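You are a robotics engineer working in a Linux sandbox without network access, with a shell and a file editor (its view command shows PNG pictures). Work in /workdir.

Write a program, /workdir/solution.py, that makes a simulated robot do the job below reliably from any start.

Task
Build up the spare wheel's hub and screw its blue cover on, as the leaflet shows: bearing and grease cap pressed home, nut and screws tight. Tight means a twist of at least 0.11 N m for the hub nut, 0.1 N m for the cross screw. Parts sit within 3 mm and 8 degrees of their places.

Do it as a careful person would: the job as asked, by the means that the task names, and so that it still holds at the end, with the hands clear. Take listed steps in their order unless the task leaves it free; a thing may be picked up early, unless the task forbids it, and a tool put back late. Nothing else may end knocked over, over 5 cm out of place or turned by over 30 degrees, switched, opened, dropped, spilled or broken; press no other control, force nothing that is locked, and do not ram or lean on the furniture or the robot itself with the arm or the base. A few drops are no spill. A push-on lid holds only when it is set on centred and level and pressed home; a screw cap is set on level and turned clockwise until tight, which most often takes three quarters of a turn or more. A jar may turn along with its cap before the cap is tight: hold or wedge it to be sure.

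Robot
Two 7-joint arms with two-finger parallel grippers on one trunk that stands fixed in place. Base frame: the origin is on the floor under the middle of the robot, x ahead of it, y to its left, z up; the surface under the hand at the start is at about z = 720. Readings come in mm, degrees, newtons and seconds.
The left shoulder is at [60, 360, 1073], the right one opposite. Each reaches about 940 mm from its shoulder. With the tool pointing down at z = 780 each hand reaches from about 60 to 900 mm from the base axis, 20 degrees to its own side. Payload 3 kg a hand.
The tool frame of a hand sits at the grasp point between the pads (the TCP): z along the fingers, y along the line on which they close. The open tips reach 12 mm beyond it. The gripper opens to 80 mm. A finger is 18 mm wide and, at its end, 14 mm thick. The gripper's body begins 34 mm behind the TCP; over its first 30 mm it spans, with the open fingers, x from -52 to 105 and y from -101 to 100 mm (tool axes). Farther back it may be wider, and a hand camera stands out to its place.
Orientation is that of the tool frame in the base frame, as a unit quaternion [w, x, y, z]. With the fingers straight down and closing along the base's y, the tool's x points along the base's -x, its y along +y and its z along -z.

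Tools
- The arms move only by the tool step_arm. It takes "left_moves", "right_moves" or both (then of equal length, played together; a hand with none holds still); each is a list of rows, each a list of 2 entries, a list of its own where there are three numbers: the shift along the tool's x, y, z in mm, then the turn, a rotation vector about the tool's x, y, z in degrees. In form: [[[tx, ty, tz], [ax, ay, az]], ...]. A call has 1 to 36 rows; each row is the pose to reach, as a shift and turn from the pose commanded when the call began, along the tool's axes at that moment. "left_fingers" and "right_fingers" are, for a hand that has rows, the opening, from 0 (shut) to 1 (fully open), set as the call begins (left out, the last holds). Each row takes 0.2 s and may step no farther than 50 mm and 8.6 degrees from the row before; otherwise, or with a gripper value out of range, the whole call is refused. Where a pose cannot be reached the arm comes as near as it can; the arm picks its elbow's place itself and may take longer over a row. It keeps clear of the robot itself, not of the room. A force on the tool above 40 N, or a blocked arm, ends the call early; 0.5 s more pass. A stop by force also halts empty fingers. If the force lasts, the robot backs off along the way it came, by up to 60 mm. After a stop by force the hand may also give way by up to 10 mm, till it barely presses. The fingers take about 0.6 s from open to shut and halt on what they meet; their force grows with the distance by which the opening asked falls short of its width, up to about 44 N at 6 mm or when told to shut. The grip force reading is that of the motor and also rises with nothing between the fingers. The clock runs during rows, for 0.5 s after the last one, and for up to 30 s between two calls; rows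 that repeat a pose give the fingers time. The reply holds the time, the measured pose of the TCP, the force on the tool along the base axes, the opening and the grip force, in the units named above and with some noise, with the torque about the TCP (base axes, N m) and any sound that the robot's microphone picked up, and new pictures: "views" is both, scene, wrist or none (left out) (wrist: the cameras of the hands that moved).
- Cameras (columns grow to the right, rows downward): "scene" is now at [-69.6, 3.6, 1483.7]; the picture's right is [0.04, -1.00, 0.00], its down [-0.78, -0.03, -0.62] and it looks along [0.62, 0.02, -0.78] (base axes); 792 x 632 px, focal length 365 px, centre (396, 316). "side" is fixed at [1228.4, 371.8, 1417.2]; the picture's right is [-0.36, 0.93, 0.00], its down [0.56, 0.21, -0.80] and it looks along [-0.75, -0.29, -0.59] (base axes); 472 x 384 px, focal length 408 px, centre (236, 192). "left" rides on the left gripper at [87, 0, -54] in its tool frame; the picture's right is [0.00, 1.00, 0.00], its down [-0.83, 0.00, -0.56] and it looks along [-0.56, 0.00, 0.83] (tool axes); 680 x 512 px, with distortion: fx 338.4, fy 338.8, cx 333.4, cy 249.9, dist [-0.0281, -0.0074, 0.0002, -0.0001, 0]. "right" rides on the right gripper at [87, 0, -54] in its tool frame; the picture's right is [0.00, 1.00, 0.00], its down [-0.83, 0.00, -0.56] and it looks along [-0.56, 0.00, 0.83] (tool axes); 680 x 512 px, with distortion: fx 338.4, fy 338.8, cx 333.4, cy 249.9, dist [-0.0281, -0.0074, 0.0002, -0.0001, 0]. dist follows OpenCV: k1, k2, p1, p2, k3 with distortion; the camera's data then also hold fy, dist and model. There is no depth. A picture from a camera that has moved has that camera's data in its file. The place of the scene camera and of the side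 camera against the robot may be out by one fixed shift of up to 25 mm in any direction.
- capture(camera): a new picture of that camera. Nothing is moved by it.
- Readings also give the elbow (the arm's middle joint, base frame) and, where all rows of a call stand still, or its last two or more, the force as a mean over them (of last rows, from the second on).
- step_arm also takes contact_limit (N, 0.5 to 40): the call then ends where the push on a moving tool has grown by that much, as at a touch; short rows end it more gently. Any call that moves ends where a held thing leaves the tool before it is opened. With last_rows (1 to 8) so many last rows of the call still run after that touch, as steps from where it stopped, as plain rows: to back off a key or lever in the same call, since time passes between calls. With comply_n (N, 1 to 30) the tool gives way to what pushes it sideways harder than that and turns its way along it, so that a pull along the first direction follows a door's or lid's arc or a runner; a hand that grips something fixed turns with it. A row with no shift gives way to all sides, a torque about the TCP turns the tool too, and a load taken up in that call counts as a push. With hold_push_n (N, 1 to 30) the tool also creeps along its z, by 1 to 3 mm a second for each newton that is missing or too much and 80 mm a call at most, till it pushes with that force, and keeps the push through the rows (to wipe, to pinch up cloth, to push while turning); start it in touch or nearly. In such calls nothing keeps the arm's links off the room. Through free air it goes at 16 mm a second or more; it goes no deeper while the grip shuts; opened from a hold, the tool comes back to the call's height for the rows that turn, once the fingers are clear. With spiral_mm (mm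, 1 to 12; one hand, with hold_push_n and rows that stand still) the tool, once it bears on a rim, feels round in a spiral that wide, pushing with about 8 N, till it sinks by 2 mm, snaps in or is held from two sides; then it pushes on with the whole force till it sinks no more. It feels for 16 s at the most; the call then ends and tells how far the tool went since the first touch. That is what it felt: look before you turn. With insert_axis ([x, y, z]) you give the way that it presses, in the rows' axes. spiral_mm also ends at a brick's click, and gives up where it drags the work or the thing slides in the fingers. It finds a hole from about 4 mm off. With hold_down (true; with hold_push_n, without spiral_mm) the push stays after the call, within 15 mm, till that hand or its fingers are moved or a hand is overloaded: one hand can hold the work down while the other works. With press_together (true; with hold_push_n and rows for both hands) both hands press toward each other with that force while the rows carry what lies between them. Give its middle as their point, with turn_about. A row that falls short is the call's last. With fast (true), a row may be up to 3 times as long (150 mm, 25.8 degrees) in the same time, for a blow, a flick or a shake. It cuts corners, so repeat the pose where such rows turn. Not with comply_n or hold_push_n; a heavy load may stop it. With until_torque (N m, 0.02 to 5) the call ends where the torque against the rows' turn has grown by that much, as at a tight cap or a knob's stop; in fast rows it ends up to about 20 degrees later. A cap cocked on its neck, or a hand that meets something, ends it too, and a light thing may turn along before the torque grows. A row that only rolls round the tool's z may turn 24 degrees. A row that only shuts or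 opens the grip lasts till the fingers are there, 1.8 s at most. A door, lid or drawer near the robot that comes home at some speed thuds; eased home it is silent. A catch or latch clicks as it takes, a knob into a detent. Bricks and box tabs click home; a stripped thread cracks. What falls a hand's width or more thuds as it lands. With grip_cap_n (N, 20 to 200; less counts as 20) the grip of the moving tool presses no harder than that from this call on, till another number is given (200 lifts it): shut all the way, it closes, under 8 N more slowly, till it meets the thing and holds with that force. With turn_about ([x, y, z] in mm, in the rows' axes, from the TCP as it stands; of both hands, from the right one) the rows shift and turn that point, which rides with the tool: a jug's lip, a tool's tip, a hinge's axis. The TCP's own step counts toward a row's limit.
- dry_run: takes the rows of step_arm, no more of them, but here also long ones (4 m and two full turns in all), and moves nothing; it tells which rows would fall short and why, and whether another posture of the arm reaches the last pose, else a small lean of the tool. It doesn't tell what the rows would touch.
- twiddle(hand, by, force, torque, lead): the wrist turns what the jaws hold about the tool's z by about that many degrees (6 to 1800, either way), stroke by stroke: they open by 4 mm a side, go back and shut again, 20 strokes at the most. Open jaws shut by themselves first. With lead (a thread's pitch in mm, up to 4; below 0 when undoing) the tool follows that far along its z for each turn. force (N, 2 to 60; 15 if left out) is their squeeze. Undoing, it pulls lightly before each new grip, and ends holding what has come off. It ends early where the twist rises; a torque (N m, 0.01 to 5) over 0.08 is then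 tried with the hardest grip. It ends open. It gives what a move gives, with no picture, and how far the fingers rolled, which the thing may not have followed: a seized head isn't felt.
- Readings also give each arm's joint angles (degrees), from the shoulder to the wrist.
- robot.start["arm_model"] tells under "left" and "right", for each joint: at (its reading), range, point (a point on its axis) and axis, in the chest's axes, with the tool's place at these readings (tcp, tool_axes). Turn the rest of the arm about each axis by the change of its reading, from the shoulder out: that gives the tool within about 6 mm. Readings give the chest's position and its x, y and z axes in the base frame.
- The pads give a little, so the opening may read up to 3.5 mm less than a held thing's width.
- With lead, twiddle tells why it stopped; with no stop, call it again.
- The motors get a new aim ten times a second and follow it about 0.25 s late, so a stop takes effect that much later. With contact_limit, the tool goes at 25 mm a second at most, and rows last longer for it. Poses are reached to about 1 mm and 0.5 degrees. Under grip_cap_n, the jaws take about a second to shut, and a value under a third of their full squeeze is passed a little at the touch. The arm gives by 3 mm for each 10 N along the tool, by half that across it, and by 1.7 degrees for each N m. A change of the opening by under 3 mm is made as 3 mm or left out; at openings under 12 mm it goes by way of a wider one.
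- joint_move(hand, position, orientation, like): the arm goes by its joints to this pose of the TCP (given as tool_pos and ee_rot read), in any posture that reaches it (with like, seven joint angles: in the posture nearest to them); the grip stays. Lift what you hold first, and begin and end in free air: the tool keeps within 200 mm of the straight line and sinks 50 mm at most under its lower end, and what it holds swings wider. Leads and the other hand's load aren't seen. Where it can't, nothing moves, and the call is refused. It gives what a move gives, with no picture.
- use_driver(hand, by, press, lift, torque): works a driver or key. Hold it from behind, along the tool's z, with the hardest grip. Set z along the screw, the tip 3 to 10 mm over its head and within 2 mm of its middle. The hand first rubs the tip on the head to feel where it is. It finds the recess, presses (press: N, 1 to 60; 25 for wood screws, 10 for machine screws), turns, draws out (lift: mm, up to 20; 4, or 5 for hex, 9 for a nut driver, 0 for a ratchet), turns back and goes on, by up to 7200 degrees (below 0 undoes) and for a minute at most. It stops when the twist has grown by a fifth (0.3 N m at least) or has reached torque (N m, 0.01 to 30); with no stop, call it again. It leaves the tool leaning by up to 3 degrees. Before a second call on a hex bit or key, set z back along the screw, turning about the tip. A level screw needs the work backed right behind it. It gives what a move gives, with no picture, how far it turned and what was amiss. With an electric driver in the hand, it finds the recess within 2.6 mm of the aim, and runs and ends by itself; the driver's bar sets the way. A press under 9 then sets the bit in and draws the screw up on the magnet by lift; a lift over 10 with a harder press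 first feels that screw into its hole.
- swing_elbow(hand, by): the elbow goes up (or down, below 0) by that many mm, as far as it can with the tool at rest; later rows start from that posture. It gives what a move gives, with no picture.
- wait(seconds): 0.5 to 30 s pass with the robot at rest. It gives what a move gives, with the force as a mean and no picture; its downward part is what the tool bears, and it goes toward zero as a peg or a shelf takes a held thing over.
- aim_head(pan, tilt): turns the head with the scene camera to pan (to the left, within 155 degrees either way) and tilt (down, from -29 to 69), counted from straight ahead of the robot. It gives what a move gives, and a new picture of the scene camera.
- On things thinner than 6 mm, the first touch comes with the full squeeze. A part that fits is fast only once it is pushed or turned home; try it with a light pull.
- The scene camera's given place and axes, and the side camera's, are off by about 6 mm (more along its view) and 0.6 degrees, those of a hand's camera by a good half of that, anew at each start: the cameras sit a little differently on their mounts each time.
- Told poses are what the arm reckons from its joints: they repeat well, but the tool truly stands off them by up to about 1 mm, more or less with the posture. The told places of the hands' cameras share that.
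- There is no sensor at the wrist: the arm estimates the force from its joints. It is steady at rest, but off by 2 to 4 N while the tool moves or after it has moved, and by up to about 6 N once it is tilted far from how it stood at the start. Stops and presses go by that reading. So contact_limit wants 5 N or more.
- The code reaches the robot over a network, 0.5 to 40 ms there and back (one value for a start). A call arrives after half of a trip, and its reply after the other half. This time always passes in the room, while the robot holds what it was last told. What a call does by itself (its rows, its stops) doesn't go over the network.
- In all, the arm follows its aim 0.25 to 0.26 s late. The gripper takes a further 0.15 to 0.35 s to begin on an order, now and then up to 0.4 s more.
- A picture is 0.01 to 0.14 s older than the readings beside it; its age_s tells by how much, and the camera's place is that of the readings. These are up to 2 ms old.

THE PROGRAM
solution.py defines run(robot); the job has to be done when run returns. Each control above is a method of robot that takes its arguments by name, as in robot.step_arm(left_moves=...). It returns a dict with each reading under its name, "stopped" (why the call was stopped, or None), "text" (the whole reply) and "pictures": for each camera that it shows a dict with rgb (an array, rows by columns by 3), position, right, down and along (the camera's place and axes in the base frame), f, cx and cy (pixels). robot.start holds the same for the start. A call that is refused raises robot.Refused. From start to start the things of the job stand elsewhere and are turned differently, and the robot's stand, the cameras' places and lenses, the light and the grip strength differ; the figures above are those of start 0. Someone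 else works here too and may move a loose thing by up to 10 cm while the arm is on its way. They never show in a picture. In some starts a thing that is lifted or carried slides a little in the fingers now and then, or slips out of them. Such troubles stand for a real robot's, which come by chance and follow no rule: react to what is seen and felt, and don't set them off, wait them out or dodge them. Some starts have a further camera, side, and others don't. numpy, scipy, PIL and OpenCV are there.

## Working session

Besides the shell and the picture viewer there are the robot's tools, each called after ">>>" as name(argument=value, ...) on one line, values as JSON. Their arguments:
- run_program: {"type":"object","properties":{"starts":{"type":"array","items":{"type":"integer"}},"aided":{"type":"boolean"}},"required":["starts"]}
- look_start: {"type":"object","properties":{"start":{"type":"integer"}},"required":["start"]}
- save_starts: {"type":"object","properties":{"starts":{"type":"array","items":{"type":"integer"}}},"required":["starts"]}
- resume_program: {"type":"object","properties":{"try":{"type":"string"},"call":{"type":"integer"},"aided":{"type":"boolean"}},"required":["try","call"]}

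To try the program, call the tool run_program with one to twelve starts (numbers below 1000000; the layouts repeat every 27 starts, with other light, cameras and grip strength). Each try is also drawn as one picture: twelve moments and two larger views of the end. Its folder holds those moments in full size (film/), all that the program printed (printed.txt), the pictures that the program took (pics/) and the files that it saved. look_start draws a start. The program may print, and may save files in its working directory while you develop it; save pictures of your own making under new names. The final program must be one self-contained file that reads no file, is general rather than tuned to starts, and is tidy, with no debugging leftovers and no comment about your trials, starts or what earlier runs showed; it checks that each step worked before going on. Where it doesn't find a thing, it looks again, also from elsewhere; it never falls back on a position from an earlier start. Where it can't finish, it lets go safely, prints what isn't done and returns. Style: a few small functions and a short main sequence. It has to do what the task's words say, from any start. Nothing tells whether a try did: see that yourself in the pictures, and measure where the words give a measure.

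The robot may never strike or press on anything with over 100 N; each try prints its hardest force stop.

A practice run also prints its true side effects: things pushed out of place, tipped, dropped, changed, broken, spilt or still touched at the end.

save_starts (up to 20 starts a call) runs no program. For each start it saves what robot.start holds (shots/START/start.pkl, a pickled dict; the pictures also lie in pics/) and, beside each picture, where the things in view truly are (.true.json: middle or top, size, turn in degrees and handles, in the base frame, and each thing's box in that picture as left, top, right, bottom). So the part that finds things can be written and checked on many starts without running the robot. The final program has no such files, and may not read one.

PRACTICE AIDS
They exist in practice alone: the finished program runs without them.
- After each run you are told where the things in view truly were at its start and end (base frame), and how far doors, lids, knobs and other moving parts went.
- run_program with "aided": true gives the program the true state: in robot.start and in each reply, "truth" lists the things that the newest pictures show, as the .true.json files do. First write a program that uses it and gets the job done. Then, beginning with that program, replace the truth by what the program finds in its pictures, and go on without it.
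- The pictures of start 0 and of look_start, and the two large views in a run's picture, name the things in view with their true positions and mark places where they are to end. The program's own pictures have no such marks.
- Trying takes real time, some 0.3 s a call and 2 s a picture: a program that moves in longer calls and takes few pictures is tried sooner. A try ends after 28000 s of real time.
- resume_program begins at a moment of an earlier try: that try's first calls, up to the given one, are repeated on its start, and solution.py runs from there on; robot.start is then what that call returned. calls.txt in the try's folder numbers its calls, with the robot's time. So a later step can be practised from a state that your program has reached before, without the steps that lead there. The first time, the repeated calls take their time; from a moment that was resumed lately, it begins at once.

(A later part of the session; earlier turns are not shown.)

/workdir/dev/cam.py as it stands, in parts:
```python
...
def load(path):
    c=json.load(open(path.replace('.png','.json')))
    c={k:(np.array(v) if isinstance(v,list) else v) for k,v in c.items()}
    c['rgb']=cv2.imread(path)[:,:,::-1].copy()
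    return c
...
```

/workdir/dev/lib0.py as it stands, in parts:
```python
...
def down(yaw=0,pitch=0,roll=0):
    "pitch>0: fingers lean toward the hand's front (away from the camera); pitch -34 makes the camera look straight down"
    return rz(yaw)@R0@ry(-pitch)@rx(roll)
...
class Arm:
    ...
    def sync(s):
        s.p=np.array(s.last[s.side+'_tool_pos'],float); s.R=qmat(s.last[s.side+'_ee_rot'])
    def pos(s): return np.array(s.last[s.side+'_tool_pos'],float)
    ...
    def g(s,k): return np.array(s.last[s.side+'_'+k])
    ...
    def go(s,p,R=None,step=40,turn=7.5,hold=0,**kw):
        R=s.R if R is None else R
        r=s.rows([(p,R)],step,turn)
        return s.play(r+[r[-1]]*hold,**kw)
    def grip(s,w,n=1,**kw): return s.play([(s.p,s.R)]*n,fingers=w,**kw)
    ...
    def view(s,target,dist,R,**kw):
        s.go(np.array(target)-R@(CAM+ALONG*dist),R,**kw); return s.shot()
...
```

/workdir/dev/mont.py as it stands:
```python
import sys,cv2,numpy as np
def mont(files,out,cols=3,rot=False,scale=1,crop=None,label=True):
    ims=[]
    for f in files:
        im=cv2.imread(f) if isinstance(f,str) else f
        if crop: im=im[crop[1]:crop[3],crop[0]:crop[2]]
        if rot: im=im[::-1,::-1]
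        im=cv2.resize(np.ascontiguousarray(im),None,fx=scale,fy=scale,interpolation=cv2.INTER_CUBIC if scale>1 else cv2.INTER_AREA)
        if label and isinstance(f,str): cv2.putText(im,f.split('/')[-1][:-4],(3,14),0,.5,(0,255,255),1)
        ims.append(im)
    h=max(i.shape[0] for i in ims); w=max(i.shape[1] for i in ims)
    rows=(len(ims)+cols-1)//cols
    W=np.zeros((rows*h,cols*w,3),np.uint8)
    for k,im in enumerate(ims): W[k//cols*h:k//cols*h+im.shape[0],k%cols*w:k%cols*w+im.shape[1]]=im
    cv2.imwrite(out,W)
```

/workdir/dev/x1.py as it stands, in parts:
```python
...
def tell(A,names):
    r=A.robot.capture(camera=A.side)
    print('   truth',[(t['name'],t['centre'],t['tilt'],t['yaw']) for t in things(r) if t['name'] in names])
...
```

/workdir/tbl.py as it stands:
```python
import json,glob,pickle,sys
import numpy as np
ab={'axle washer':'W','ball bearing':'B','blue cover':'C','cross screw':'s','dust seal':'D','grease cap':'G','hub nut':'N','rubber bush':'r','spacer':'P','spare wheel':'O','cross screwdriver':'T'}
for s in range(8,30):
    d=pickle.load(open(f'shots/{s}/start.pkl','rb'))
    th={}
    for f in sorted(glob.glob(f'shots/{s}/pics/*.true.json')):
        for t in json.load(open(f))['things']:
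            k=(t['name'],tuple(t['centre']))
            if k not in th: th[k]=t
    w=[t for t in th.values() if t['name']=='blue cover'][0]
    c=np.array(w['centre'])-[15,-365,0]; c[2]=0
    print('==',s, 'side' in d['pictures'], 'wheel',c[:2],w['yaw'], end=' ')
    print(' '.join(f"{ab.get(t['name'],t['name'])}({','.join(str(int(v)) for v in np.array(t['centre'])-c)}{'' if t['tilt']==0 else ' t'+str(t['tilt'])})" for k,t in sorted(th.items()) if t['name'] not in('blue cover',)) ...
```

View /workdir/start0/pics/000_scene.png

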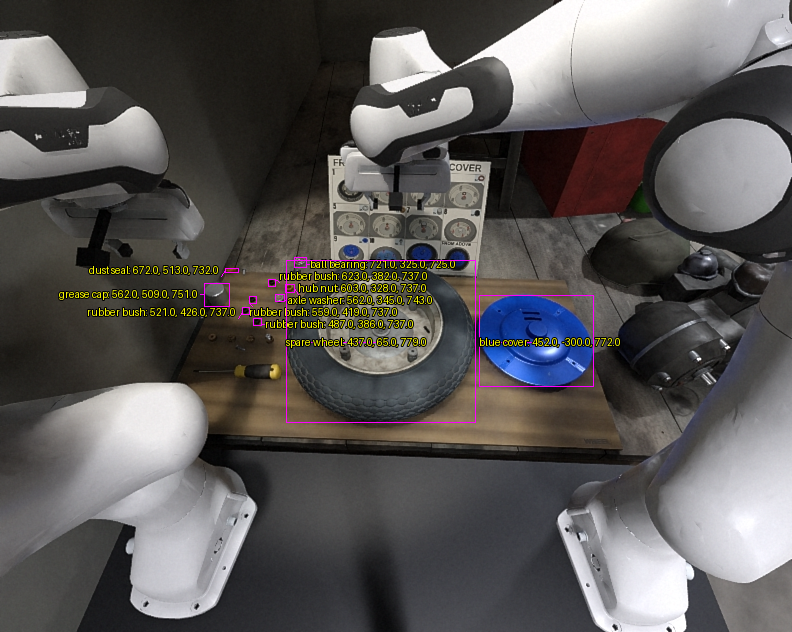

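```bash
cd /workdir && cat runs/009_start7/printed.txt | cut -c1-400; tail -30 runs/009_start7/calls.txt | cut -c1-200; python tbl.py 2>/dev/null | head -50 | cut -c1-260
```

```text
cal [ -0.38   2.86  -1.24   0.26  -0.14   0.18 437.44 214.54 777.68]
===== ball bearing
gripped t 23.8 pos [666.1 470.8 749.9] err [ 0.1 -0.2  0.9] F [-0.2  0.9  1.1] M [-0.07 -0.04  0.14] op 29.6 51.4 | 
lifted t 25.1 pos [665.4 471.1 891.1] err [-0.6  0.1  1.1] F [ 0.8  0.7 -0.5] M [-0.13  0.09  0.14] op 29.6 51.7 | 
   truth [('ball bearing', [438.0, 215.0, 825.0], 0, 29.0)]
STOP stopped in row 3 (left hand): the force on the tool changed by as much as was asked; the commanded pose now li
touch t 29.5 pos [437.8 214.5 835.9] err [0. 0. 0.] F [0.7 0.3 0. ] M [-0.16  0.11  0.09] op 29.6 51.8 | 
   bottom at z0+ 41.2170258214918
   truth [('ball bearing', [437.0, 215.0, 790.0], 0, 33.0)]
touch t 37.7 pos [437.8 214.3 820.9] err [ 0.  -0.2  0. ] F [-1.3 -0.2  0.8] M [-0.05  0.02  0.02] op 15.7 0.1 | 
STOP stopped in row 6 (left hand): the force on the tool passed its limit at 40 N (the readings are from after the 
press15 t 39.2 pos [438.1 214.3 805.2] err [0. 0. 0.] F [-1.5  0.3  1. ] M [-0.13  0.1   0.09] op 15.7 0.0 | 
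press30 t 41.4 pos [438.1 214.2 805.2] err [ 0.  -0.1  0. ] F [-9.2  3.8 29.8] M [-0.09  0.3   0.07] op 15.7 0.7 | 
time_s: 41.4
left_tool_pos: [438.1, 214.2, 805.2]
left_ee_rot: [0.001, -0.001, 1.0, 0.0]
left_force: [-9.2, 3.8, 29.8]
left_mean force: [-8.73, 3.37, 27.35]
left_moment: [-0.09, 0.3, 0.07]
left_opening: 15.7
left_grip_force: 0.7
left_joint angles: [1.0, 12.6, 16.8, 154.0, -14.7, 14.4, 31.8]
left_elbow: [205.1, 333.8, 1364.0]
right_tool_pos: [420.7, -359.4, 1080.1]
right_ee_rot: [0.001, 0.0, 1.0, 0.0]
right_force: [0.2, 2.2, 0.5]
right_mean force: [0.23, 2.16, 0.47]
right_moment: [-0.21, 0.08, 0.07]
right_opening: 80.0
right_grip_force: 0.0
right_joint angles: [14.4, -34.9, -13.0, 149.9, -8.2, 64.5, 7.2]
right_elbow: [-47.0, -406.1, 1378.0]
left joints allow a turn about the tool's z of: [280.0, -140.0]
chest position: [-0.7, -0.1, 1073.0]
chest axes: [[1.0, 0.0, 0.0006], [0.0, 1.0, 0.0001], [-0.0006, -0.0001, 1.0]]
head pan, tilt: [11.0, 52.8]
stops so far: 1, the hardest at 40 N
   truth [('ball bearing', [437.0, 215.0, 788.0], 0, 33.0)]
===== spacer
gripped t 50.8 pos [602.8 540.7 744.1] err [ 1.8  0.7 -3.9] F [-3.5  0.  14. ] M [-0.07  0.02  0.1 ] op 18.7 51.4 | 
lifted t 52.1 pos [600.8 540.2 879.1] err [ -0.2   0.2 -10.9] F [-1.5  1.2 -1. ] M [-0.14 -0.04  0.  ] op 18.7 52.2 | 
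   truth [('spacer', [436.0, 215.0, 820.0], 2, -173.0)]
STOP stopped in row 8 (left hand): the force on the tool changed by as much as was asked; the commanded pose now li
touch t 59.2 pos [437.8 214.9 814. ] err [0. 0. 0.] F [0.4 0.2 0.6] M [-0.12  0.03  0.02] op 18.9 51.9 | 
   bottom at z0+ 20.317025821491825
   truth [('spacer', [437.0, 215.0, 798.0], 0, -173.0)]
===== dust seal
gripped t 71.2 pos [652.3 559.5 745.9] err [ 0.3 -0.5  0.4] F [-0.4  0.4 -0.8] M [-0.1  -0.01 -0.06] op 17.9 17.0 | 
lifted t 72.5 pos [652.7 559.8 890.3] err [ 0.7 -0.2  0.3] F [ 0.1 -0.3 -1. ] M [-0.07  0.07  0.06] op 17.9 16.6 | 
   truth [('dust seal', [437.0, 215.0, 824.0], 0, -30.0)]
STOP stopped in row 16 (left hand): the force on the tool changed by as much as was asked; the commanded pose now l
touch t 80.6 pos [437.1 214.4 807.4] err [0. 0. 0.] F [ 0.  -0.1 -0.3] M [0.05 0.11 0.13] op 32.5 21.0 | 
   bottom at z0+ 15.717025821491802
   truth [('dust seal', [437.0, 215.0, 797.0], 0, -32.0)]
===== axle washer
gripped t 90.9 pos [562.9 495.1 754.3] err [0.9 0.1 1.3] F [-1.1  4.2  1.9] M [-0.36 -0.04  0.05] op 22.6 51.7 | 
lifted t 92.2 pos [562.1 494.  890.4] err [ 0.1 -1.   0.4] F [-1.2  2.   0.2] M [-0.27 -0.02  0.03] op 22.6 52.0 | 
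   truth [('axle washer', [436.0, 215.0, 821.0], 0, -90.0)]
STOP stopped in row 11 (left hand): the force on the tool changed by as much as was asked; the commanded pose now l
touch t 98.0 pos [437.2 214.4 815.7] err [0. 0. 0.] F [-1.6  2.   1.9] M [-0.26  0.02  0.05] op 22.6 51.8 | 
   bottom at z0+ 27.01702582149187
   truth [('axle washer', [437.0, 215.0, 805.0], 0, -90.0)]
===== hub nut
gripped t 107.2 pos [562.8 554.7 746.3] err [ 0.8 -0.3 -0.7] F [-1.3  1.5  0.1] M [-0.3  -0.04  0.01] op 20.8 52.0 | 
lifted t 109.3 pos [563.  555.6 888.3] err [ 1.   0.6 -1.7] F [-0.2 -0.9  0.4] M [ 0.   -0.03 -0.02] op 20.8 51.6 | 
   truth [('hub nut', [437.0, 216.0, 826.0], 0, -120.0)]
STOP stopped in row 5 (left hand): the force on the tool changed by as much as was asked; the commanded pose now li
touch t 114.8 pos [437.5 214.6 829.6] err [0. 0. 0.] F [-1.   0.3  0.3] M [-0.12 -0.02  0.02] op 20.8 52.1 | 
   bottom at z0+ 36.91702582149185
   truth [('hub nut', [437.0, 215.0, 820.0], 0, -120.0)]
time_s: 178.7
left_tool_pos: [437.2, 214.6, 826.4]
left_ee_rot: [0.004, 0.817, -0.576, -0.001]
left_force: [-1.4, -0.8, -1.0]
left_mean force: [-1.42, -0.67, -0.97]
left_moment: [0.04, -0.08, 0.13]
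left_opening: 34.1
left_grip_force: 0.1
left_joint angles: [-33.8, 12.7, 48.9, 153.8, -27.6, 20.1, -209.8]
left_elbow: [195.9, 376.0, 1368.9]
right_tool_pos: [421.3, -359.1, 1079.9]
right_ee_rot: [0.001, 0.0, 1.0, 0.0]
right_force: [-1.5, 0.6, 0.7]
right_mean force: [-1.51, 0.6, 0.67]
right_moment: [-0.21, 0.0, 0.14]
right_opening: 80.0
right_grip_force: 0.0
right_joint angles: [14.3, -34.9, -12.9, 149.9, -8.1, 64.5, 7.2]
right_elbow: [-47.0, -405.8, 1377.9]
chest position: [-0.1, -0.1, 1072.9]
chest axes: [[1.0, 0.0, 0.0], [0.0, 1.0, 0.0], [0.0, 0.0, 1.0]]
head pan, tilt: [11.0, 52.8]
stops so far: 1, the hardest at 40 N
fingers rolled: 1150.0
strokes: 7
   truth [('hub nut', [437.0, 215.0, 815.0], 0, 171.0)]
52 82.1 s step_arm
53 82.8 s step_arm
54 82.9 s capture
55 83.8 s step_arm
56 86.5 s step_arm
57 88.6 s step_arm
58 89.7 s step_arm
59 90.9 s step_arm
60 92.2 s step_arm
61 94.1 s step_arm
62 95.2 s step_arm
63 95.3 s capture
64 98.0 s step_arm
65 99.6 s step_arm
66 100.3 s step_arm
67 100.3 s capture
68 101.3 s step_arm
69 103.4 s step_arm
70 104.7 s step_arm
71 105.8 s step_arm
72 107.2 s step_arm
73 109.3 s step_arm
74 111.4 s step_arm
75 113.3 s step_arm
76 113.3 s capture
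77 114.8 s step_arm
78 114.8 s capture
79 178.7 s twiddle
80 179.6 s step_arm
81 179.6 s capture
== 8 True wheel [437.  65.] -90.0 W(125,280,743) B(289,327,725) s(-63,338,736 t80) s(-12,468,724 t80) s(-5,321,743) s(47,358,736 t80) D(213,445,735) G(117,410,751) N(220,328,737) r(-20,435,737) r(33,401,737) r(94,339,737) r(129,338,737) P(239,273,730 t45) O(0,
== 9 True wheel [437. 115.] -90.0 W(125,280,743) B(125,338,737) s(-50,411,736 t80) s(-43,343,736 t80) s(-5,274,743) s(58,473,724 t80) T(-100,325,747) D(32,425,735) G(117,410,751) N(266,337,725) r(50,274,737) r(168,271,737) r(181,449,737) r(228,402,737) P(207,2
== 10 True wheel [437. 165.] -90.0 W(125,280,743) B(193,256,737) s(-47,349,736 t80) s(-13,439,736 t80) s(-5,274,743) s(-5,321,743) T(-100,325,747) D(224,409,735) G(117,410,751) N(110,325,737) r(50,274,737) r(50,321,737) r(54,380,737) r(174,451,737) P(210,339,7
== 11 True wheel [487. 115.] -90.0 W(125,280,743) B(185,280,737) s(-31,364,736 t80) s(-5,274,743) s(-5,321,743) s(-5,368,743) D(201,441,735) G(-6,456,751) N(95,242,737) r(47,453,737) r(77,375,737) r(89,336,737) r(243,316,725) P(263,252,725) O(0,0,779)
== 12 True wheel [537. 115.] -90.0 W(125,280,743) B(185,280,737) s(-5,274,743) s(-5,321,743) s(66,409,736 t80) s(99,355,736 t80) D(-8,454,735) G(139,438,751) N(132,328,737) r(50,321,737) r(170,239,737) r(238,413,725) r(238,463,725) P(257,269,725) O(0,0,779)
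== 13 True wheel [537.  65.] -90.0 W(125,280,743) B(227,318,737) s(-56,378,736 t80) s(-45,341,736 t80) s(-5,321,743) s(13,456,736 t77) D(220,434,735) G(110,440,751) N(260,258,725) r(-35,454,737) r(115,316,737) r(166,267,737) r(201,386,737) P(293,339,725) O(0,0
== 14 True wheel [537.  65.] -90.0 W(125,280,743) B(203,261,737) s(-38,348,736 t80) s(-7,466,730 t123) s(-5,321,743) s(37,344,736 t80) D(198,386,735) G(111,458,751) N(125,340,737) r(-34,414,737) r(15,375,737) r(78,344,737) r(134,241,737) P(205,328,737) O(0,0,7
== 15 True wheel [437. 115.] -90.0 W(125,280,743) B(213,261,737) s(-41,342,736 t80) s(-32,374,736 t80) s(-5,274,743) s(58,366,736 t80) D(210,391,735) G(131,445,751) N(160,339,737) r(-23,459,737) r(12,348,737) r(161,295,737) r(194,308,737) P(247,317,725) O(0,0,
== 16 True wheel [537. 115.] -90.0 W(125,280,743) B(189,265,737) s(-61,371,736 t80) s(-5,321,743) s(0,243,736 t80) s(144,428,736 t80) D(34,444,735) G(216,457,750 t12) N(167,342,737) r(-58,412,737) r(28,383,737) r(226,316,737) r(291,337,725) P(264,262,725) O(0,
== 17 True wheel [437.  65.] -90.0 W(125,280,743) B(173,261,737) s(-35,428,736 t80) s(-5,274,743) s(-5,321,743) s(9,465,730 t38) D(208,391,735) G(117,410,751) N(264,333,725) r(-36,356,737) r(50,321,737) r(228,438,737) r(276,289,725) P(185,340,737) O(0,0,779)
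== 18 True wheel [487. 115.] -90.0 W(125,280,743) B(185,280,737) s(-58,362,736 t80) s(-5,274,743) s(-5,321,743) s(238,404,731 t180) T(-100,325,747) D(214,451,735) G(52,385,751) N(285,332,725) r(-83,456,737) r(27,474,728 t90) r(169,240,737) r(239,270,725) P(110
== 19 True wheel [437. 115.] -90.0 W(125,280,743) B(139,343,737) s(-63,414,736 t80) s(-5,274,743) s(-5,321,743) s(202,448,736 t80) D(145,400,735) G(51,439,751) N(244,350,730 t90) r(-74,458,737) r(-49,363,737) r(223,282,737) r(281,308,725) P(47,342,737) O(0,0,7
== 20 True wheel [537.  65.] -90.0 W(125,280,743) B(185,280,737) s(-58,355,736 t80) s(-19,468,724 t80) s(-5,321,743) s(0,247,736 t80) D(235,463,730 t27) G(188,403,751) N(270,336,725) r(-52,469,728 t90) r(121,319,737) r(187,470,728 t90) r(283,265,725) P(185,340
== 21 True wheel [437. 165.] -90.0 W(125,280,743) B(185,280,737) s(-24,440,736 t80) s(-5,274,743) s(-5,321,743) s(244,356,724 t81) D(236,402,732 t35) G(152,395,751) N(125,340,737) r(66,469,726 t11) r(95,400,737) r(210,241,737) r(248,318,725) P(185,340,737) O(0
== 22 True wheel [587.  65.] -90.0 W(125,280,743) B(238,292,733 t34) s(-5,274,743) s(-5,321,743) s(8,458,735 t73) s(22,361,736 t80) T(-100,325,747) D(220,387,735) G(106,451,751) N(125,340,737) r(84,352,737) r(149,245,737) r(161,458,737) r(186,280,737) P(185,34
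== 23 True wheel [487. 115.] -90.0 W(125,280,743) B(237,293,733 t38) s(-5,274,743) s(5,239,736 t80) s(59,467,724 t80) s(117,457,736 t80) D(185,400,735) G(48,397,751) N(287,265,725) r(-3,469,728 t26) r(97,335,737) r(104,243,737) r(224,415,737) P(145,334,737) O(
== 24 True wheel [487. 115.] -90.0 W(125,280,743) B(212,270,737) s(-5,274,743) s(-5,321,743) s(92,475,724 t81) s(166,372,736 t80) T(-100,325,747) D(213,449,735) G(104,402,751) N(264,296,725) r(-38,458,737) r(31,393,737) r(80,338,737) r(137,326,737) P(210,334,7
== 25 True wheel [487.  65.] -90.0 W(125,280,743) B(217,285,737) s(-35,338,736 t80) s(-28,376,736 t80) s(-5,274,743) s(18,420,736 t80) T(-100,325,747) D(102,349,735) G(115,459,751) N(289,345,725) r(-56,411,737) r(50,321,737) r(146,353,737) r(240,334,725) P(185
== 26 True wheel [437. 115.] -90.0 W(125,280,743) B(283,308,725) s(-47,336,736 t80) s(-37,365,736 t80) s(-5,321,743) s(43,409,736 t80) D(185,447,735) G(117,410,751) N(225,309,737) r(-36,423,737) r(140,313,737) r(171,238,737) r(214,396,737) P(228,255,737) O(0,0
== 27 True wheel [437.  65.] -90.0 W(125,280,743) B(284,260,725) s(-33,337,736 t80) s(-5,274,743) s(73,471,724 t81) s(225,407,734 t90) D(235,448,732 t37) G(125,444,751) N(166,263,737) r(50,321,737) r(84,361,737) r(122,354,737) r(186,317,737) P(239,258,730 t45)
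== 28 True wheel [437.  65.] -90.0 W(125,280,743) B(186,252,737) s(-5,274,743) s(-5,321,743) s(86,408,736 t80) s(131,471,731 t180) D(209,408,735) G(-40,368,751) N(125,340,737) r(-58,469,725) r(54,438,737) r(85,242,737) r(282,264,725) P(185,340,737) O(0,0,779)
== 29 True wheel [537.  65.] -90.0 W(125,280,743) B(239,286,732 t31) s(-5,274,743) s(-5,321,743) s(79,423,736 t80) s(93,372,736 t80) D(206,413,735) G(141,446,751) N(125,340,737) r(4,452,737) r(48,343,737) r(50,274,737) r(225,468,725) P(183,254,737) O(0,0,779)
```

```bash
cd /workdir && ls runs/003_start0/pics | grep png | tr '\n' ' '; ls v | tr '\n' ' '; cat dev/e1.py
```

```text
000_left.png 000_right.png 000_scene.png 000_side.png 003_right.png 005_right.png 008_right.png 010_right.png 012_right.png 014_right.png 018_right.png 020_right.png 022_right.png 026_right.png 028_right.png 031_right.png 034_left.png 037_left.png 039_left.png 041_left.png 043_left.png 046_left.png 048_left.png 050_left.png 053_left.png a.png b.png c.png scenes0.png scenes12.png scenes18.png scenes24.png scenes6.png def run(robot):
    L=Arm(robot,'left'); R=Arm(robot,'right')
    n=np.array([-.87,0,.5]); up=np.array([.5,0,.87]); c=np.array([755,10,865.])
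    Q=down(0,26)
    R.go([500,0,1050],Q); R.state()
    for v in (70,-40):
        for y in (110,0,-110):
            R.view(c+up*v+[0,y,0],160 if v>0 else 175,Q if v>0 else down(0,15)); R.state()
    R.go([480,-50,1050],down())
    w=np.array([437,65,790.])
    R.view(w,260,down(0,-34)); R.state()
    R.view(w,150,down(0,-34)); R.state()
    R.view(w,160,down(0,0)); R.state()
    R.go([480,-50,1050],down())
    cv=np.array([452,-300,780.])
    R.view(cv,260,down(0,-34)); R.state()
    R.view(cv,220,down(0,10)); R.state()
    R.view(cv,250,down(60,25)); R.state()
    R.go([450,-300,1000],down())
    for t in ([600,350,735],[600,470,735],[440,350,735],[440,470,735]):
        L.view(t,160,down(0,-34)); L.state()
    for t in ([600,350,735],[600,470,735],[440,370,735],[440,470,735],[337,390,735]):
        L.view(t,170,down(0,0)); L.state()
    L.go([400,400,1000],down())
    print(L.last['text'])
```

```bash
cd /workdir && python -c "
import sys; sys.path.insert(0,'dev')
from mont import mont
mont(['runs/003_start0/pics/%s_right.png'%k for k in ('003','008','010','014')],'v/a.png',cols=2,rot=True)
mont(['runs/003_start0/pics/%s_right.png'%k for k in ('020','026','028','031')],'v/b.png',cols=2,rot=True)
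"
```

```text
(no output)
```

View /workdir/v/a.png

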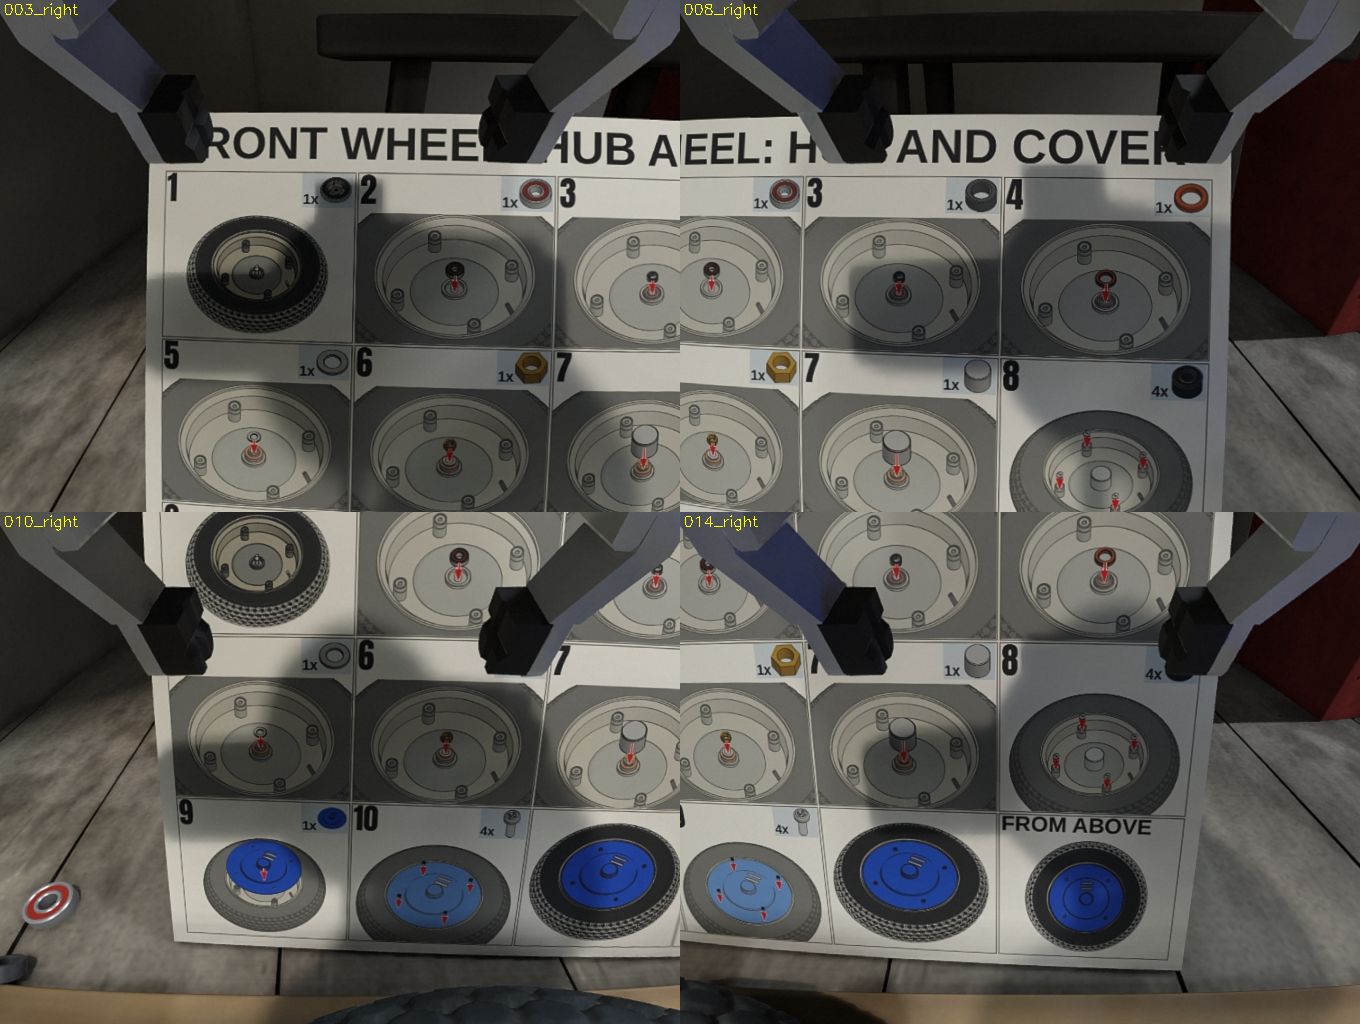

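View /workdir/v/b.png

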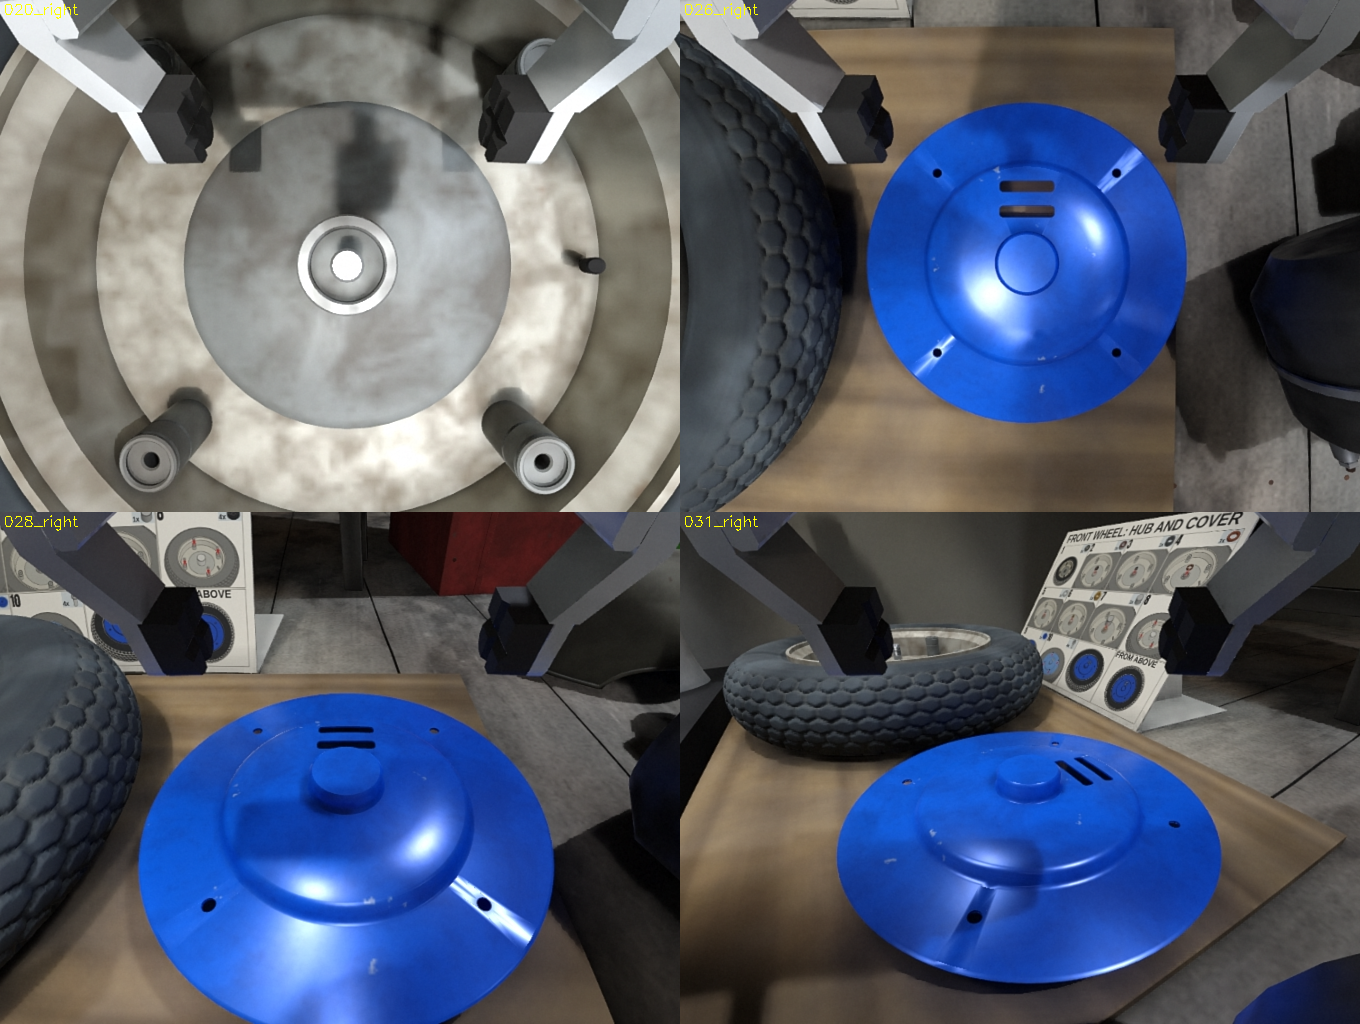

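```bash
cd /workdir && python tbl.py | grep -E "^== 7 " ; python - <<'E'
import json,glob
for f in glob.glob('shots/7/pics/*.true.json')+glob.glob('shots/7/*.true.json'):
    d=json.load(open(f)); t=d if isinstance(d,list) else d['things']
    print(f,[(x['name'],x['centre'],x['tilt'],x['yaw']) for x in t])
    for x in t:
        if x['name'] in('blue cover','cross screwdriver','screwdriver','grease cap'): print(x)
E
```

```text
shots/7/pics/000_side.true.json [('spacer', [601.0, 540.0, 737.0], 0, -175.0), ('dust seal', [652.0, 560.0, 735.0], 0, -30.0), ('axle washer', [562.0, 495.0, 743.0], 0, -90.0), ('rubber bush', [491.0, 645.0, 737.0], 0, 145.0), ('rubber bush', [460.0, 591.0, 737.0], 0, -167.0), ('rubber bush', [487.0, 536.0, 737.0], 0, -90.0), ('rubber bush', [605.0, 492.0, 737.0], 0, -37.0), ('blue cover', [452.0, -150.0, 772.0], 0, -90.0), ('ball bearing', [666.0, 471.0, 737.0], 0, 89.0), ('hub nut', [562.0, 555.0, 737.0], 0, -90.0), ('grease cap', [589.0, 654.0, 751.0], 0, 146.0), ('cross screw', [394.0, 619.0, 736.0], 80, 20.0), ('cross screw', [394.0, 589.0, 736.0], 80, -82.0), ('cross screw', [432.0, 536.0, 743.0], 0, -90.0), ('cross screw', [432.0, 489.0, 743.0], 0, -90.0), ('spare wheel', [437.0, 215.0, 779.0], 0, -90.0)]
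{'name': 'blue cover', 'centre': [452.0, -150.0, 772.0], 'size': [264.0, 264.0, 31.0], 'yaw': -90.0, 'tilt': 0, 'foot_top_z': [756.0, 787.0], 'box': [24, 204, 119, 230]}
{'name': 'grease cap', 'centre': [589.0, 654.0, 751.0], 'size': [51.0, 51.0, 39.0], 'yaw': 146.0, 'tilt': 0, 'foot_top_z': [732.0, 771.0], 'box': [378, 254, 402, 279]}
shots/7/pics/000_scene.true.json [('spacer', [601.0, 540.0, 737.0], 0, -175.0), ('dust seal', [652.0, 560.0, 735.0], 0, -30.0), ('axle washer', [562.0, 495.0, 743.0], 0, -90.0), ('rubber bush', [491.0, 645.0, 737.0], 0, 145.0), ('rubber bush', [460.0, 591.0, 737.0], 0, -167.0), ('rubber bush', [487.0, 536.0, 737.0], 0, -90.0), ('rubber bush', [605.0, 492.0, 737.0], 0, -37.0), ('blue cover', [452.0, -150.0, 772.0], 0, -90.0), ('ball bearing', [666.0, 471.0, 737.0], 0, 89.0), ('hub nut', [562.0, 555.0, 737.0], 0, -90.0), ('grease cap', [589.0, 654.0, 751.0], 0, 146.0), ('cross screw', [394.0, 619.0, 736.0], 80, 20.0), ('cross screw', [394.0, 589.0, 736.0], 80, -82.0), ('cross screw', [432.0, 536.0, 743.0], 0, -90.0), ('cross screw', [432.0, 489.0, 743.0], 0, -90.0), ('spare wheel', [437.0, 215.0, 779.0], 0, -90.0)]
{'name': 'blue cover', 'centre': [452.0, -150.0, 772.0], 'size': [264.0, 264.0, 31.0], 'yaw': -90.0, 'tilt': 0, 'foot_top_z': [756.0, 787.0], 'box': [446, 294, 550, 379]}
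{'name': 'grease cap', 'centre': [589.0, 654.0, 751.0], 'size': [51.0, 51.0, 39.0], 'yaw': 146.0, 'tilt': 0, 'foot_top_z': [732.0, 771.0], 'box': [224, 248, 245, 267]}
shots/7/pics/000_right.true.json [('spacer', [601.0, 540.0, 737.0], 0, -175.0), ('dust seal', [652.0, 560.0, 735.0], 0, -30.0), ('axle washer', [562.0, 495.0, 743.0], 0, -90.0), ('rubber bush', [491.0, 645.0, 737.0], 0, 145.0), ('rubber bush', [460.0, 591.0, 737.0], 0, -167.0), ('rubber bush', [487.0, 536.0, 737.0], 0, -90.0), ('rubber bush', [605.0, 492.0, 737.0], 0, -37.0), ('blue cover', [452.0, -150.0, 772.0], 0, -90.0), ('ball bearing', [666.0, 471.0, 737.0], 0, 89.0), ('hub nut', [562.0, 555.0, 737.0], 0, -90.0), ('grease cap', [589.0, 654.0, 751.0], 0, 146.0), ('cross screw', [394.0, 619.0, 736.0], 80, 20.0), ('cross screw', [394.0, 589.0, 736.0], 80, -82.0), ('cross screw', [432.0, 536.0, 743.0], 0, -90.0), ('cross screw', [432.0, 489.0, 743.0], 0, -90.0), ('spare wheel', [437.0, 215.0, 779.0], 0, -90.0)]
{'name': 'blue cover', 'centre': [452.0, -150.0, 772.0], 'size': [264.0, 264.0, 31.0], 'yaw': -90.0, 'tilt': 0, 'foot_top_z': [756.0, 787.0], 'box': [-29, -32, 259, 119]}
{'name': 'grease cap', 'centre': [589.0, 654.0, 751.0], 'size': [51.0, 51.0, 39.0], 'yaw': 146.0, 'tilt': 0, 'foot_top_z': [732.0, 771.0]}
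shots/7/pics/000_left.true.json [('spacer', [601.0, 540.0, 737.0], 0, -175.0), ('dust seal', [652.0, 560.0, 735.0], 0, -30.0), ('axle washer', [562.0, 495.0, 743.0], 0, -90.0), ('rubber bush', [491.0, 645.0, 737.0], 0, 145.0), ('rubber bush', [460.0, 591.0, 737.0], 0, -167.0), ('rubber bush', [487.0, 536.0, 737.0], 0, -90.0), ('rubber bush', [605.0, 492.0, 737.0], 0, -37.0), ('blue cover', [452.0, -150.0, 772.0], 0, -90.0), ('ball bearing', [666.0, 471.0, 737.0], 0, 89.0), ('hub nut', [562.0, 555.0, 737.0], 0, -90.0), ('grease cap', [589.0, 654.0, 751.0], 0, 146.0), ('cross screw', [394.0, 619.0, 736.0], 80, 20.0), ('cross screw', [394.0, 589.0, 736.0], 80, -82.0), ('cross screw', [432.0, 536.0, 743.0], 0, -90.0), ('cross screw', [432.0, 489.0, 743.0], 0, -90.0), ('spare wheel', [437.0, 215.0, 779.0], 0, -90.0)]
{'name': 'blue cover', 'centre': [452.0, -150.0, 772.0], 'size': [264.0, 264.0, 31.0], 'yaw': -90.0, 'tilt': 0, 'foot_top_z': [756.0, 787.0]}
{'name': 'grease cap', 'centre': [589.0, 654.0, 751.0], 'size': [51.0, 51.0, 39.0], 'yaw': 146.0, 'tilt': 0, 'foot_top_z': [732.0, 771.0], 'box': [439, 204, 485, 249]}
```

```bash
cd /workdir && cat > dev/x2.py <<'E'
STD=('time_s','tool_pos','ee_rot','_force','mean force','_moment','_opening','joint angles','_elbow','chest','head pan','joints allow','stops so far')
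def extra(r): return ' ; '.join(l[:260] for l in r['text'].split('\n') if not any(k in l.split(':')[0] for k in STD))
def st(A,tag): print(tag,'t',A.last['time_s'],'pos',A.pos(),'err',(A.pos()-A.p).round(1),'F',A.g('force'),'M',A.g('moment'),'op',A.g('opening'),A.g('grip_force'),'|',extra(A.last))
E
cat > dev/e6.py <<'E'
def run(robot):
    L=Arm(robot,'left'); R=Arm(robot,'right'); w=np.array([437.4,214.5,777.7])
    L.go([w[0],w[1],866],down(0),turn=8.4,fingers=34); L.go([w[0],w[1],826]); st(L,'at nut')
    for k in range(2):
        L.last=robot.twiddle(hand='left',by=1800,force=15,torque=.2,lead=1.5); L.sync(); st(L,'tw'); tell(L,['hub nut'])
        if L.last['stopped'] or 'why' in L.last['text'] or L.last.get('fingers rolled',0)<900: break
    L.go(L.p+[0,0,70],fingers=70); L.go(L.p,down(0),turn=8.4); L.view(w+[0,0,30],130,down(0,10))
    Q=down(90,15); c=np.array([589,654,751.])
    L.go([w[0],w[1],920]); L.go([c[0],c[1]-40,900],Q,turn=8.4,fingers=70); L.go(c+[0,0,8]-Q[:,2]*40); L.go(c+[0,0,8],step=10,hold=1); L.grip(0,1); st(L,'cap')
    L.go(c+[0,-5,30]); L.go([c[0],c[1]-40,900]); L.go([w[0],w[1],900]); L.go([w[0],w[1],w[2]+45+27],hold=1); tell(L,['grease cap'])
    L.go(L.p+[0,0,-50],step=4,contact_limit=8); st(L,'touch'); tell(L,['grease cap'])
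    L.grip(70,3); L.go(L.p+[0,0,50]); L.go(L.p,down(90),fingers=20); tell(L,['grease cap'])
    L.go(L.p+[0,0,-50],step=4,contact_limit=8); st(L,'touch')
    for f in (10,20,30):
        L.grip(20,10,hold_push_n=f); st(L,'press%d'%f); L.sync(); tell(L,['grease cap'])
    L.go(L.p+[0,0,60]); st(L,'up'); tell(L,['grease cap','hub nut'])
    L.view(w+[0,0,30],130,down(90,10))
E
cat dev/lib0.py dev/fit0.py dev/x1.py dev/x2.py dev/e6.py > solution.py
```

```text
(no output)
```

>>> resume_program(try="009_start7", call=80, aided=true)

```text
start 7: the program ran to its end; ended at 288 s after 35 calls; force stops 1, the hardest at 40 N; side effects: pressed on wallx- with the arm or base; picture: runs/010_start7/film.png
truly, at the start (base frame, mm): spacer middle [601.0, 540.0, 737.0], turned -175.0 degrees; dust seal middle [652.0, 560.0, 735.0], turned -30.0 degrees; axle washer middle [562.0, 495.0, 743.0], turned -90.0 degrees; rubber bush middle [491.0, 645.0, 737.0], turned 145.0 degrees; rubber bush middle [460.0, 591.0, 737.0], turned -167.0 degrees; rubber bush middle [487.0, 536.0, 737.0], turned -90.0 degrees; rubber bush middle [605.0, 492.0, 737.0], turned -37.0 degrees; blue cover middle [452.0, -150.0, 772.0], turned -90.0 degrees; ball bearing middle [666.0, 471.0, 737.0], turned 89.0 degrees; hub nut middle [562.0, 555.0, 737.0], turned -90.0 degrees; grease cap middle [589.0, 654.0, 751.0], turned 146.0 degrees; cross screw middle [394.0, 619.0, 736.0], turned 20.0 degrees; cross screw middle [394.0, 589.0, 736.0], turned -82.0 degrees; cross screw middle [432.0, 536.0, 743.0], turned -90.0 degrees; cross screw middle [432.0, 489.0, 743.0], turned -90.0 degrees; spare wheel middle [437.0, 215.0, 779.0], turned -90.0 degrees
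truly, at the end (base frame, mm): spacer middle [437.0, 215.0, 798.0], turned -173.0 degrees; dust seal middle [437.0, 215.0, 797.0], turned -32.0 degrees; axle washer middle [437.0, 215.0, 805.0], turned -90.0 degrees; rubber bush middle [491.0, 645.0, 737.0], turned 145.0 degrees; rubber bush middle [460.0, 591.0, 737.0], turned -167.0 degrees; rubber bush middle [487.0, 536.0, 737.0], turned -90.0 degrees; rubber bush middle [605.0, 492.0, 737.0], turned -37.0 degrees; blue cover middle [452.0, -150.0, 772.0], turned -90.0 degrees; ball bearing middle [437.0, 215.0, 788.0], turned 33.0 degrees; hub nut middle [437.0, 215.0, 812.0], turned 10.0 degrees; grease cap middle [589.0, 654.0, 751.0], turned 146.0 degrees; spare wheel middle [437.0, 215.0, 779.0], turned -90.0 degrees; wheel board middle [432.0, 195.0, 738.0], turned -90.0 degrees; cross screwdriver middle [337.0, 540.0, 747.0], turned 90.0 degrees; old engine middle [586.0, -606.0, 852.0], turned -90.0 degrees; leaflet middle [810.0, 249.0, 853.0], turned -92.0 degrees
.6] err [-0.2  0.1  0. ] F [1.  0.5 1.1] M [-0.05  0.17  0.08] op 0.0 39.4 | hardest press of base, trunk or arm so far: 70 N
STOP stopped in row 1 (left hand): the arm was blocked (forearm on something outside); the commanded pose is now th
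STOP stopped in row 1 (left hand): the arm was blocked; the commanded pose is now the measured one
STOP stopped in row 1 (left hand): the arm was blocked (forearm on something outside); the commanded pose is now th
STOP stopped in row 3 (left hand): the arm was blocked (forearm on something outside); the commanded pose is now th
   truth [('grease cap', [589.0, 654.0, 751.0], 0, 146.0)]
STOP stopped in row 1 (left hand): the arm was blocked (forearm on something outside); the commanded pose is now th
touch t 270.2 pos [440.5 204.1 884.5] err [0. 0. 0.] F [-0.1  1.7  0.6] M [-0.27  0.14 -0.11] op 0.0 39.1 | the left forearm leant on something, up to 45 N ; hardest press of base, trunk or arm so far: 110 N ; stopped in row 1 (left hand): the arm was blocked (forearm on something outside); the commanded pose is now the measured one
   truth [('grease cap', [589.0, 654.0, 751.0], 0, 146.0)]
STOP stopped in row 2 (left hand): the arm was blocked; the commanded pose is now the measured one
STOP stopped in row 2 (left hand): the arm was blocked; the commanded pose is now the measured one
   truth [('grease cap', [589.0, 654.0, 751.0], 0, 146.0)]
touch t 278.7 pos [438.7 200.6 850.1] err [0.2 0.  0.1] F [0.2 1.1 0. ] M [-0.1   0.06  0.17] op 20.3 0.1 | hardest press of base, trunk or arm so far: 110 N
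press10 t 281.2 pos [438.9 200.1 828.6] err [  0.4  -0.5 -21.4] F [-2.4  3.4 11.1] M [-0.14  0.09  0.07] op 20.5 0.7 | hardest press of base, trunk or arm so far: 110 N
   truth [('grease cap', [589.0, 654.0, 751.0], 0, 146.0)]
press20 t 283.8 pos [439.  200.  828.4] err [ 0.1 -0.1 -0.2] F [-3.5  4.7 20.1] M [-0.04  0.19  0.08] op 20.5 1.5 | hardest press of base, trunk or arm so far: 110 N
   truth [('grease cap', [589.0, 654.0, 751.0], 0, 146.0)]
press30 t 286.3 pos [439.1 199.8 828.3] err [ 0.1 -0.2 -0.1] F [-2.2  6.8 31.1] M [0.09 0.29 0.04] op 20.4 0.9 | hardest press of base, trunk or arm so far: 110 N
   truth [('grease cap', [589.0, 654.0, 751.0], 0, 146.0)]
up t 287.3 pos [438.5 200.3 877.1] err [ -0.6   0.5 -11.2] F [-1.   1.  -0.7] M [-0.06 -0.08  0.02] op 20.3 0.0 | hardest press of base, trunk or arm so far: 110 N
   truth [('hub nut', [437.0, 215.0, 812.0], 0, 10.0), ('grease cap', [589.0, 654.0, 751.0], 0, 146.0)]
```

```bash
cd /workdir && head -12 runs/010_start7/printed.txt | cut -c1-520; cat runs/010_start7/calls.txt | tail -38 | head -16; python - <<'E'
import pickle,numpy as np
d=pickle.load(open('shots/7/start.pkl','rb'))
m=d['arm_model']['left']; print(type(m)); print(m)
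E
```

```text
STOP stopped in row 5 (left hand): the arm was blocked; the commanded pose is now the measured one
at nut t 184.0 pos [436.8 214.3 826.3] err [-0.6 -0.2  0.3] F [-0.7 -0.3  1.1] M [0.01 0.01 0.14] op 34.1 0.1 | hardest press of base, trunk or arm so far: 70 N
tw t 245.6 pos [437.2 213.9 823.6] err [0. 0. 0.] F [-1.   0.7  1. ] M [-0.11 -0.08  0.  ] op 29.4 0.1 | hardest press of base, trunk or arm so far: 70 N ; fingers rolled: 880.0 ; strokes: 6
   truth [('hub nut', [437.0, 215.0, 812.0], 0, 9.0)]
STOP stopped in row 3 (left hand): the arm was blocked; the commanded pose is now the measured one
STOP stopped in row 1 (left hand): the arm was blocked; the commanded pose is now the measured one
STOP stopped in row 1 (left hand): the arm was blocked (forearm on something outside); the commanded pose is now th
STOP stopped in row 2 (left hand): the arm was blocked; the commanded pose is now the measured one
STOP stopped in row 1 (left hand): the arm was blocked (forearm on something outside); the commanded pose is now th
STOP stopped in row 3 (left hand): the arm was blocked; the commanded pose is now the measured one
cap t 260.7 pos [447.7 197.4 903.6] err [-0.2  0.1  0. ] F [1.  0.5 1.1] M [-0.05  0.17  0.08] op 0.0 39.4 | hardest press of base, trunk or arm so far: 70 N
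STOP stopped in row 1 (left hand): the arm was blocked (forearm on something outside); the commanded pose is now th
78 114.8 s capture
79 178.7 s twiddle
80 179.6 s step_arm
81 183.1 s step_arm
82 184.0 s step_arm
83 245.6 s twiddle
84 245.7 s capture
85 247.4 s step_arm
86 248.7 s step_arm
87 250.3 s step_arm
88 250.3 s capture
89 252.3 s step_arm
90 254.9 s step_arm
91 256.7 s step_arm
92 258.6 s step_arm
93 260.7 s step_arm
<class 'dict'>
{'at': [-17.88, -27.19, 0.45, 142.93, 0.25, 64.24, -17.64], 'range': [[-164.0, 164.0], [-99.0, 99.0], [-164.0, 164.0], [6.0, 174.0], [-164.0, 164.0], [-33.0, 179.0], [-209.0, 119.0]], 'point': [[60.0, 360.0, 0.0], [60.0, 360.0, 0.0], [-77.4, 315.7, 281.1], [-7.4, 337.6, 318.8], [356.6, 452.6, 226.4], [356.6, 452.6, 226.4], [440.6, 479.2, 119.4]], 'axis': [[0.0, 0.0, -1.0], [-0.3071, 0.9517, 0.0], [0.4349, 0.1403, -0.8895], [-0.3004, 0.9538, 0.0036], [-0.8587, -0.2721, 0.4342], [-0.3022, 0.9532, -0.0003], [-0.0005, 0.0002, 1.0]], 'slides': [False, False, False, False, False, False, False], 'tcp': [440.6, 479.1, 19.4], 'tool_axes': [[-1.0, 0.0009, -0.0005], [0.0009, 1.0, -0.0002], [0.0005, -0.0002, -1.0]]}
```

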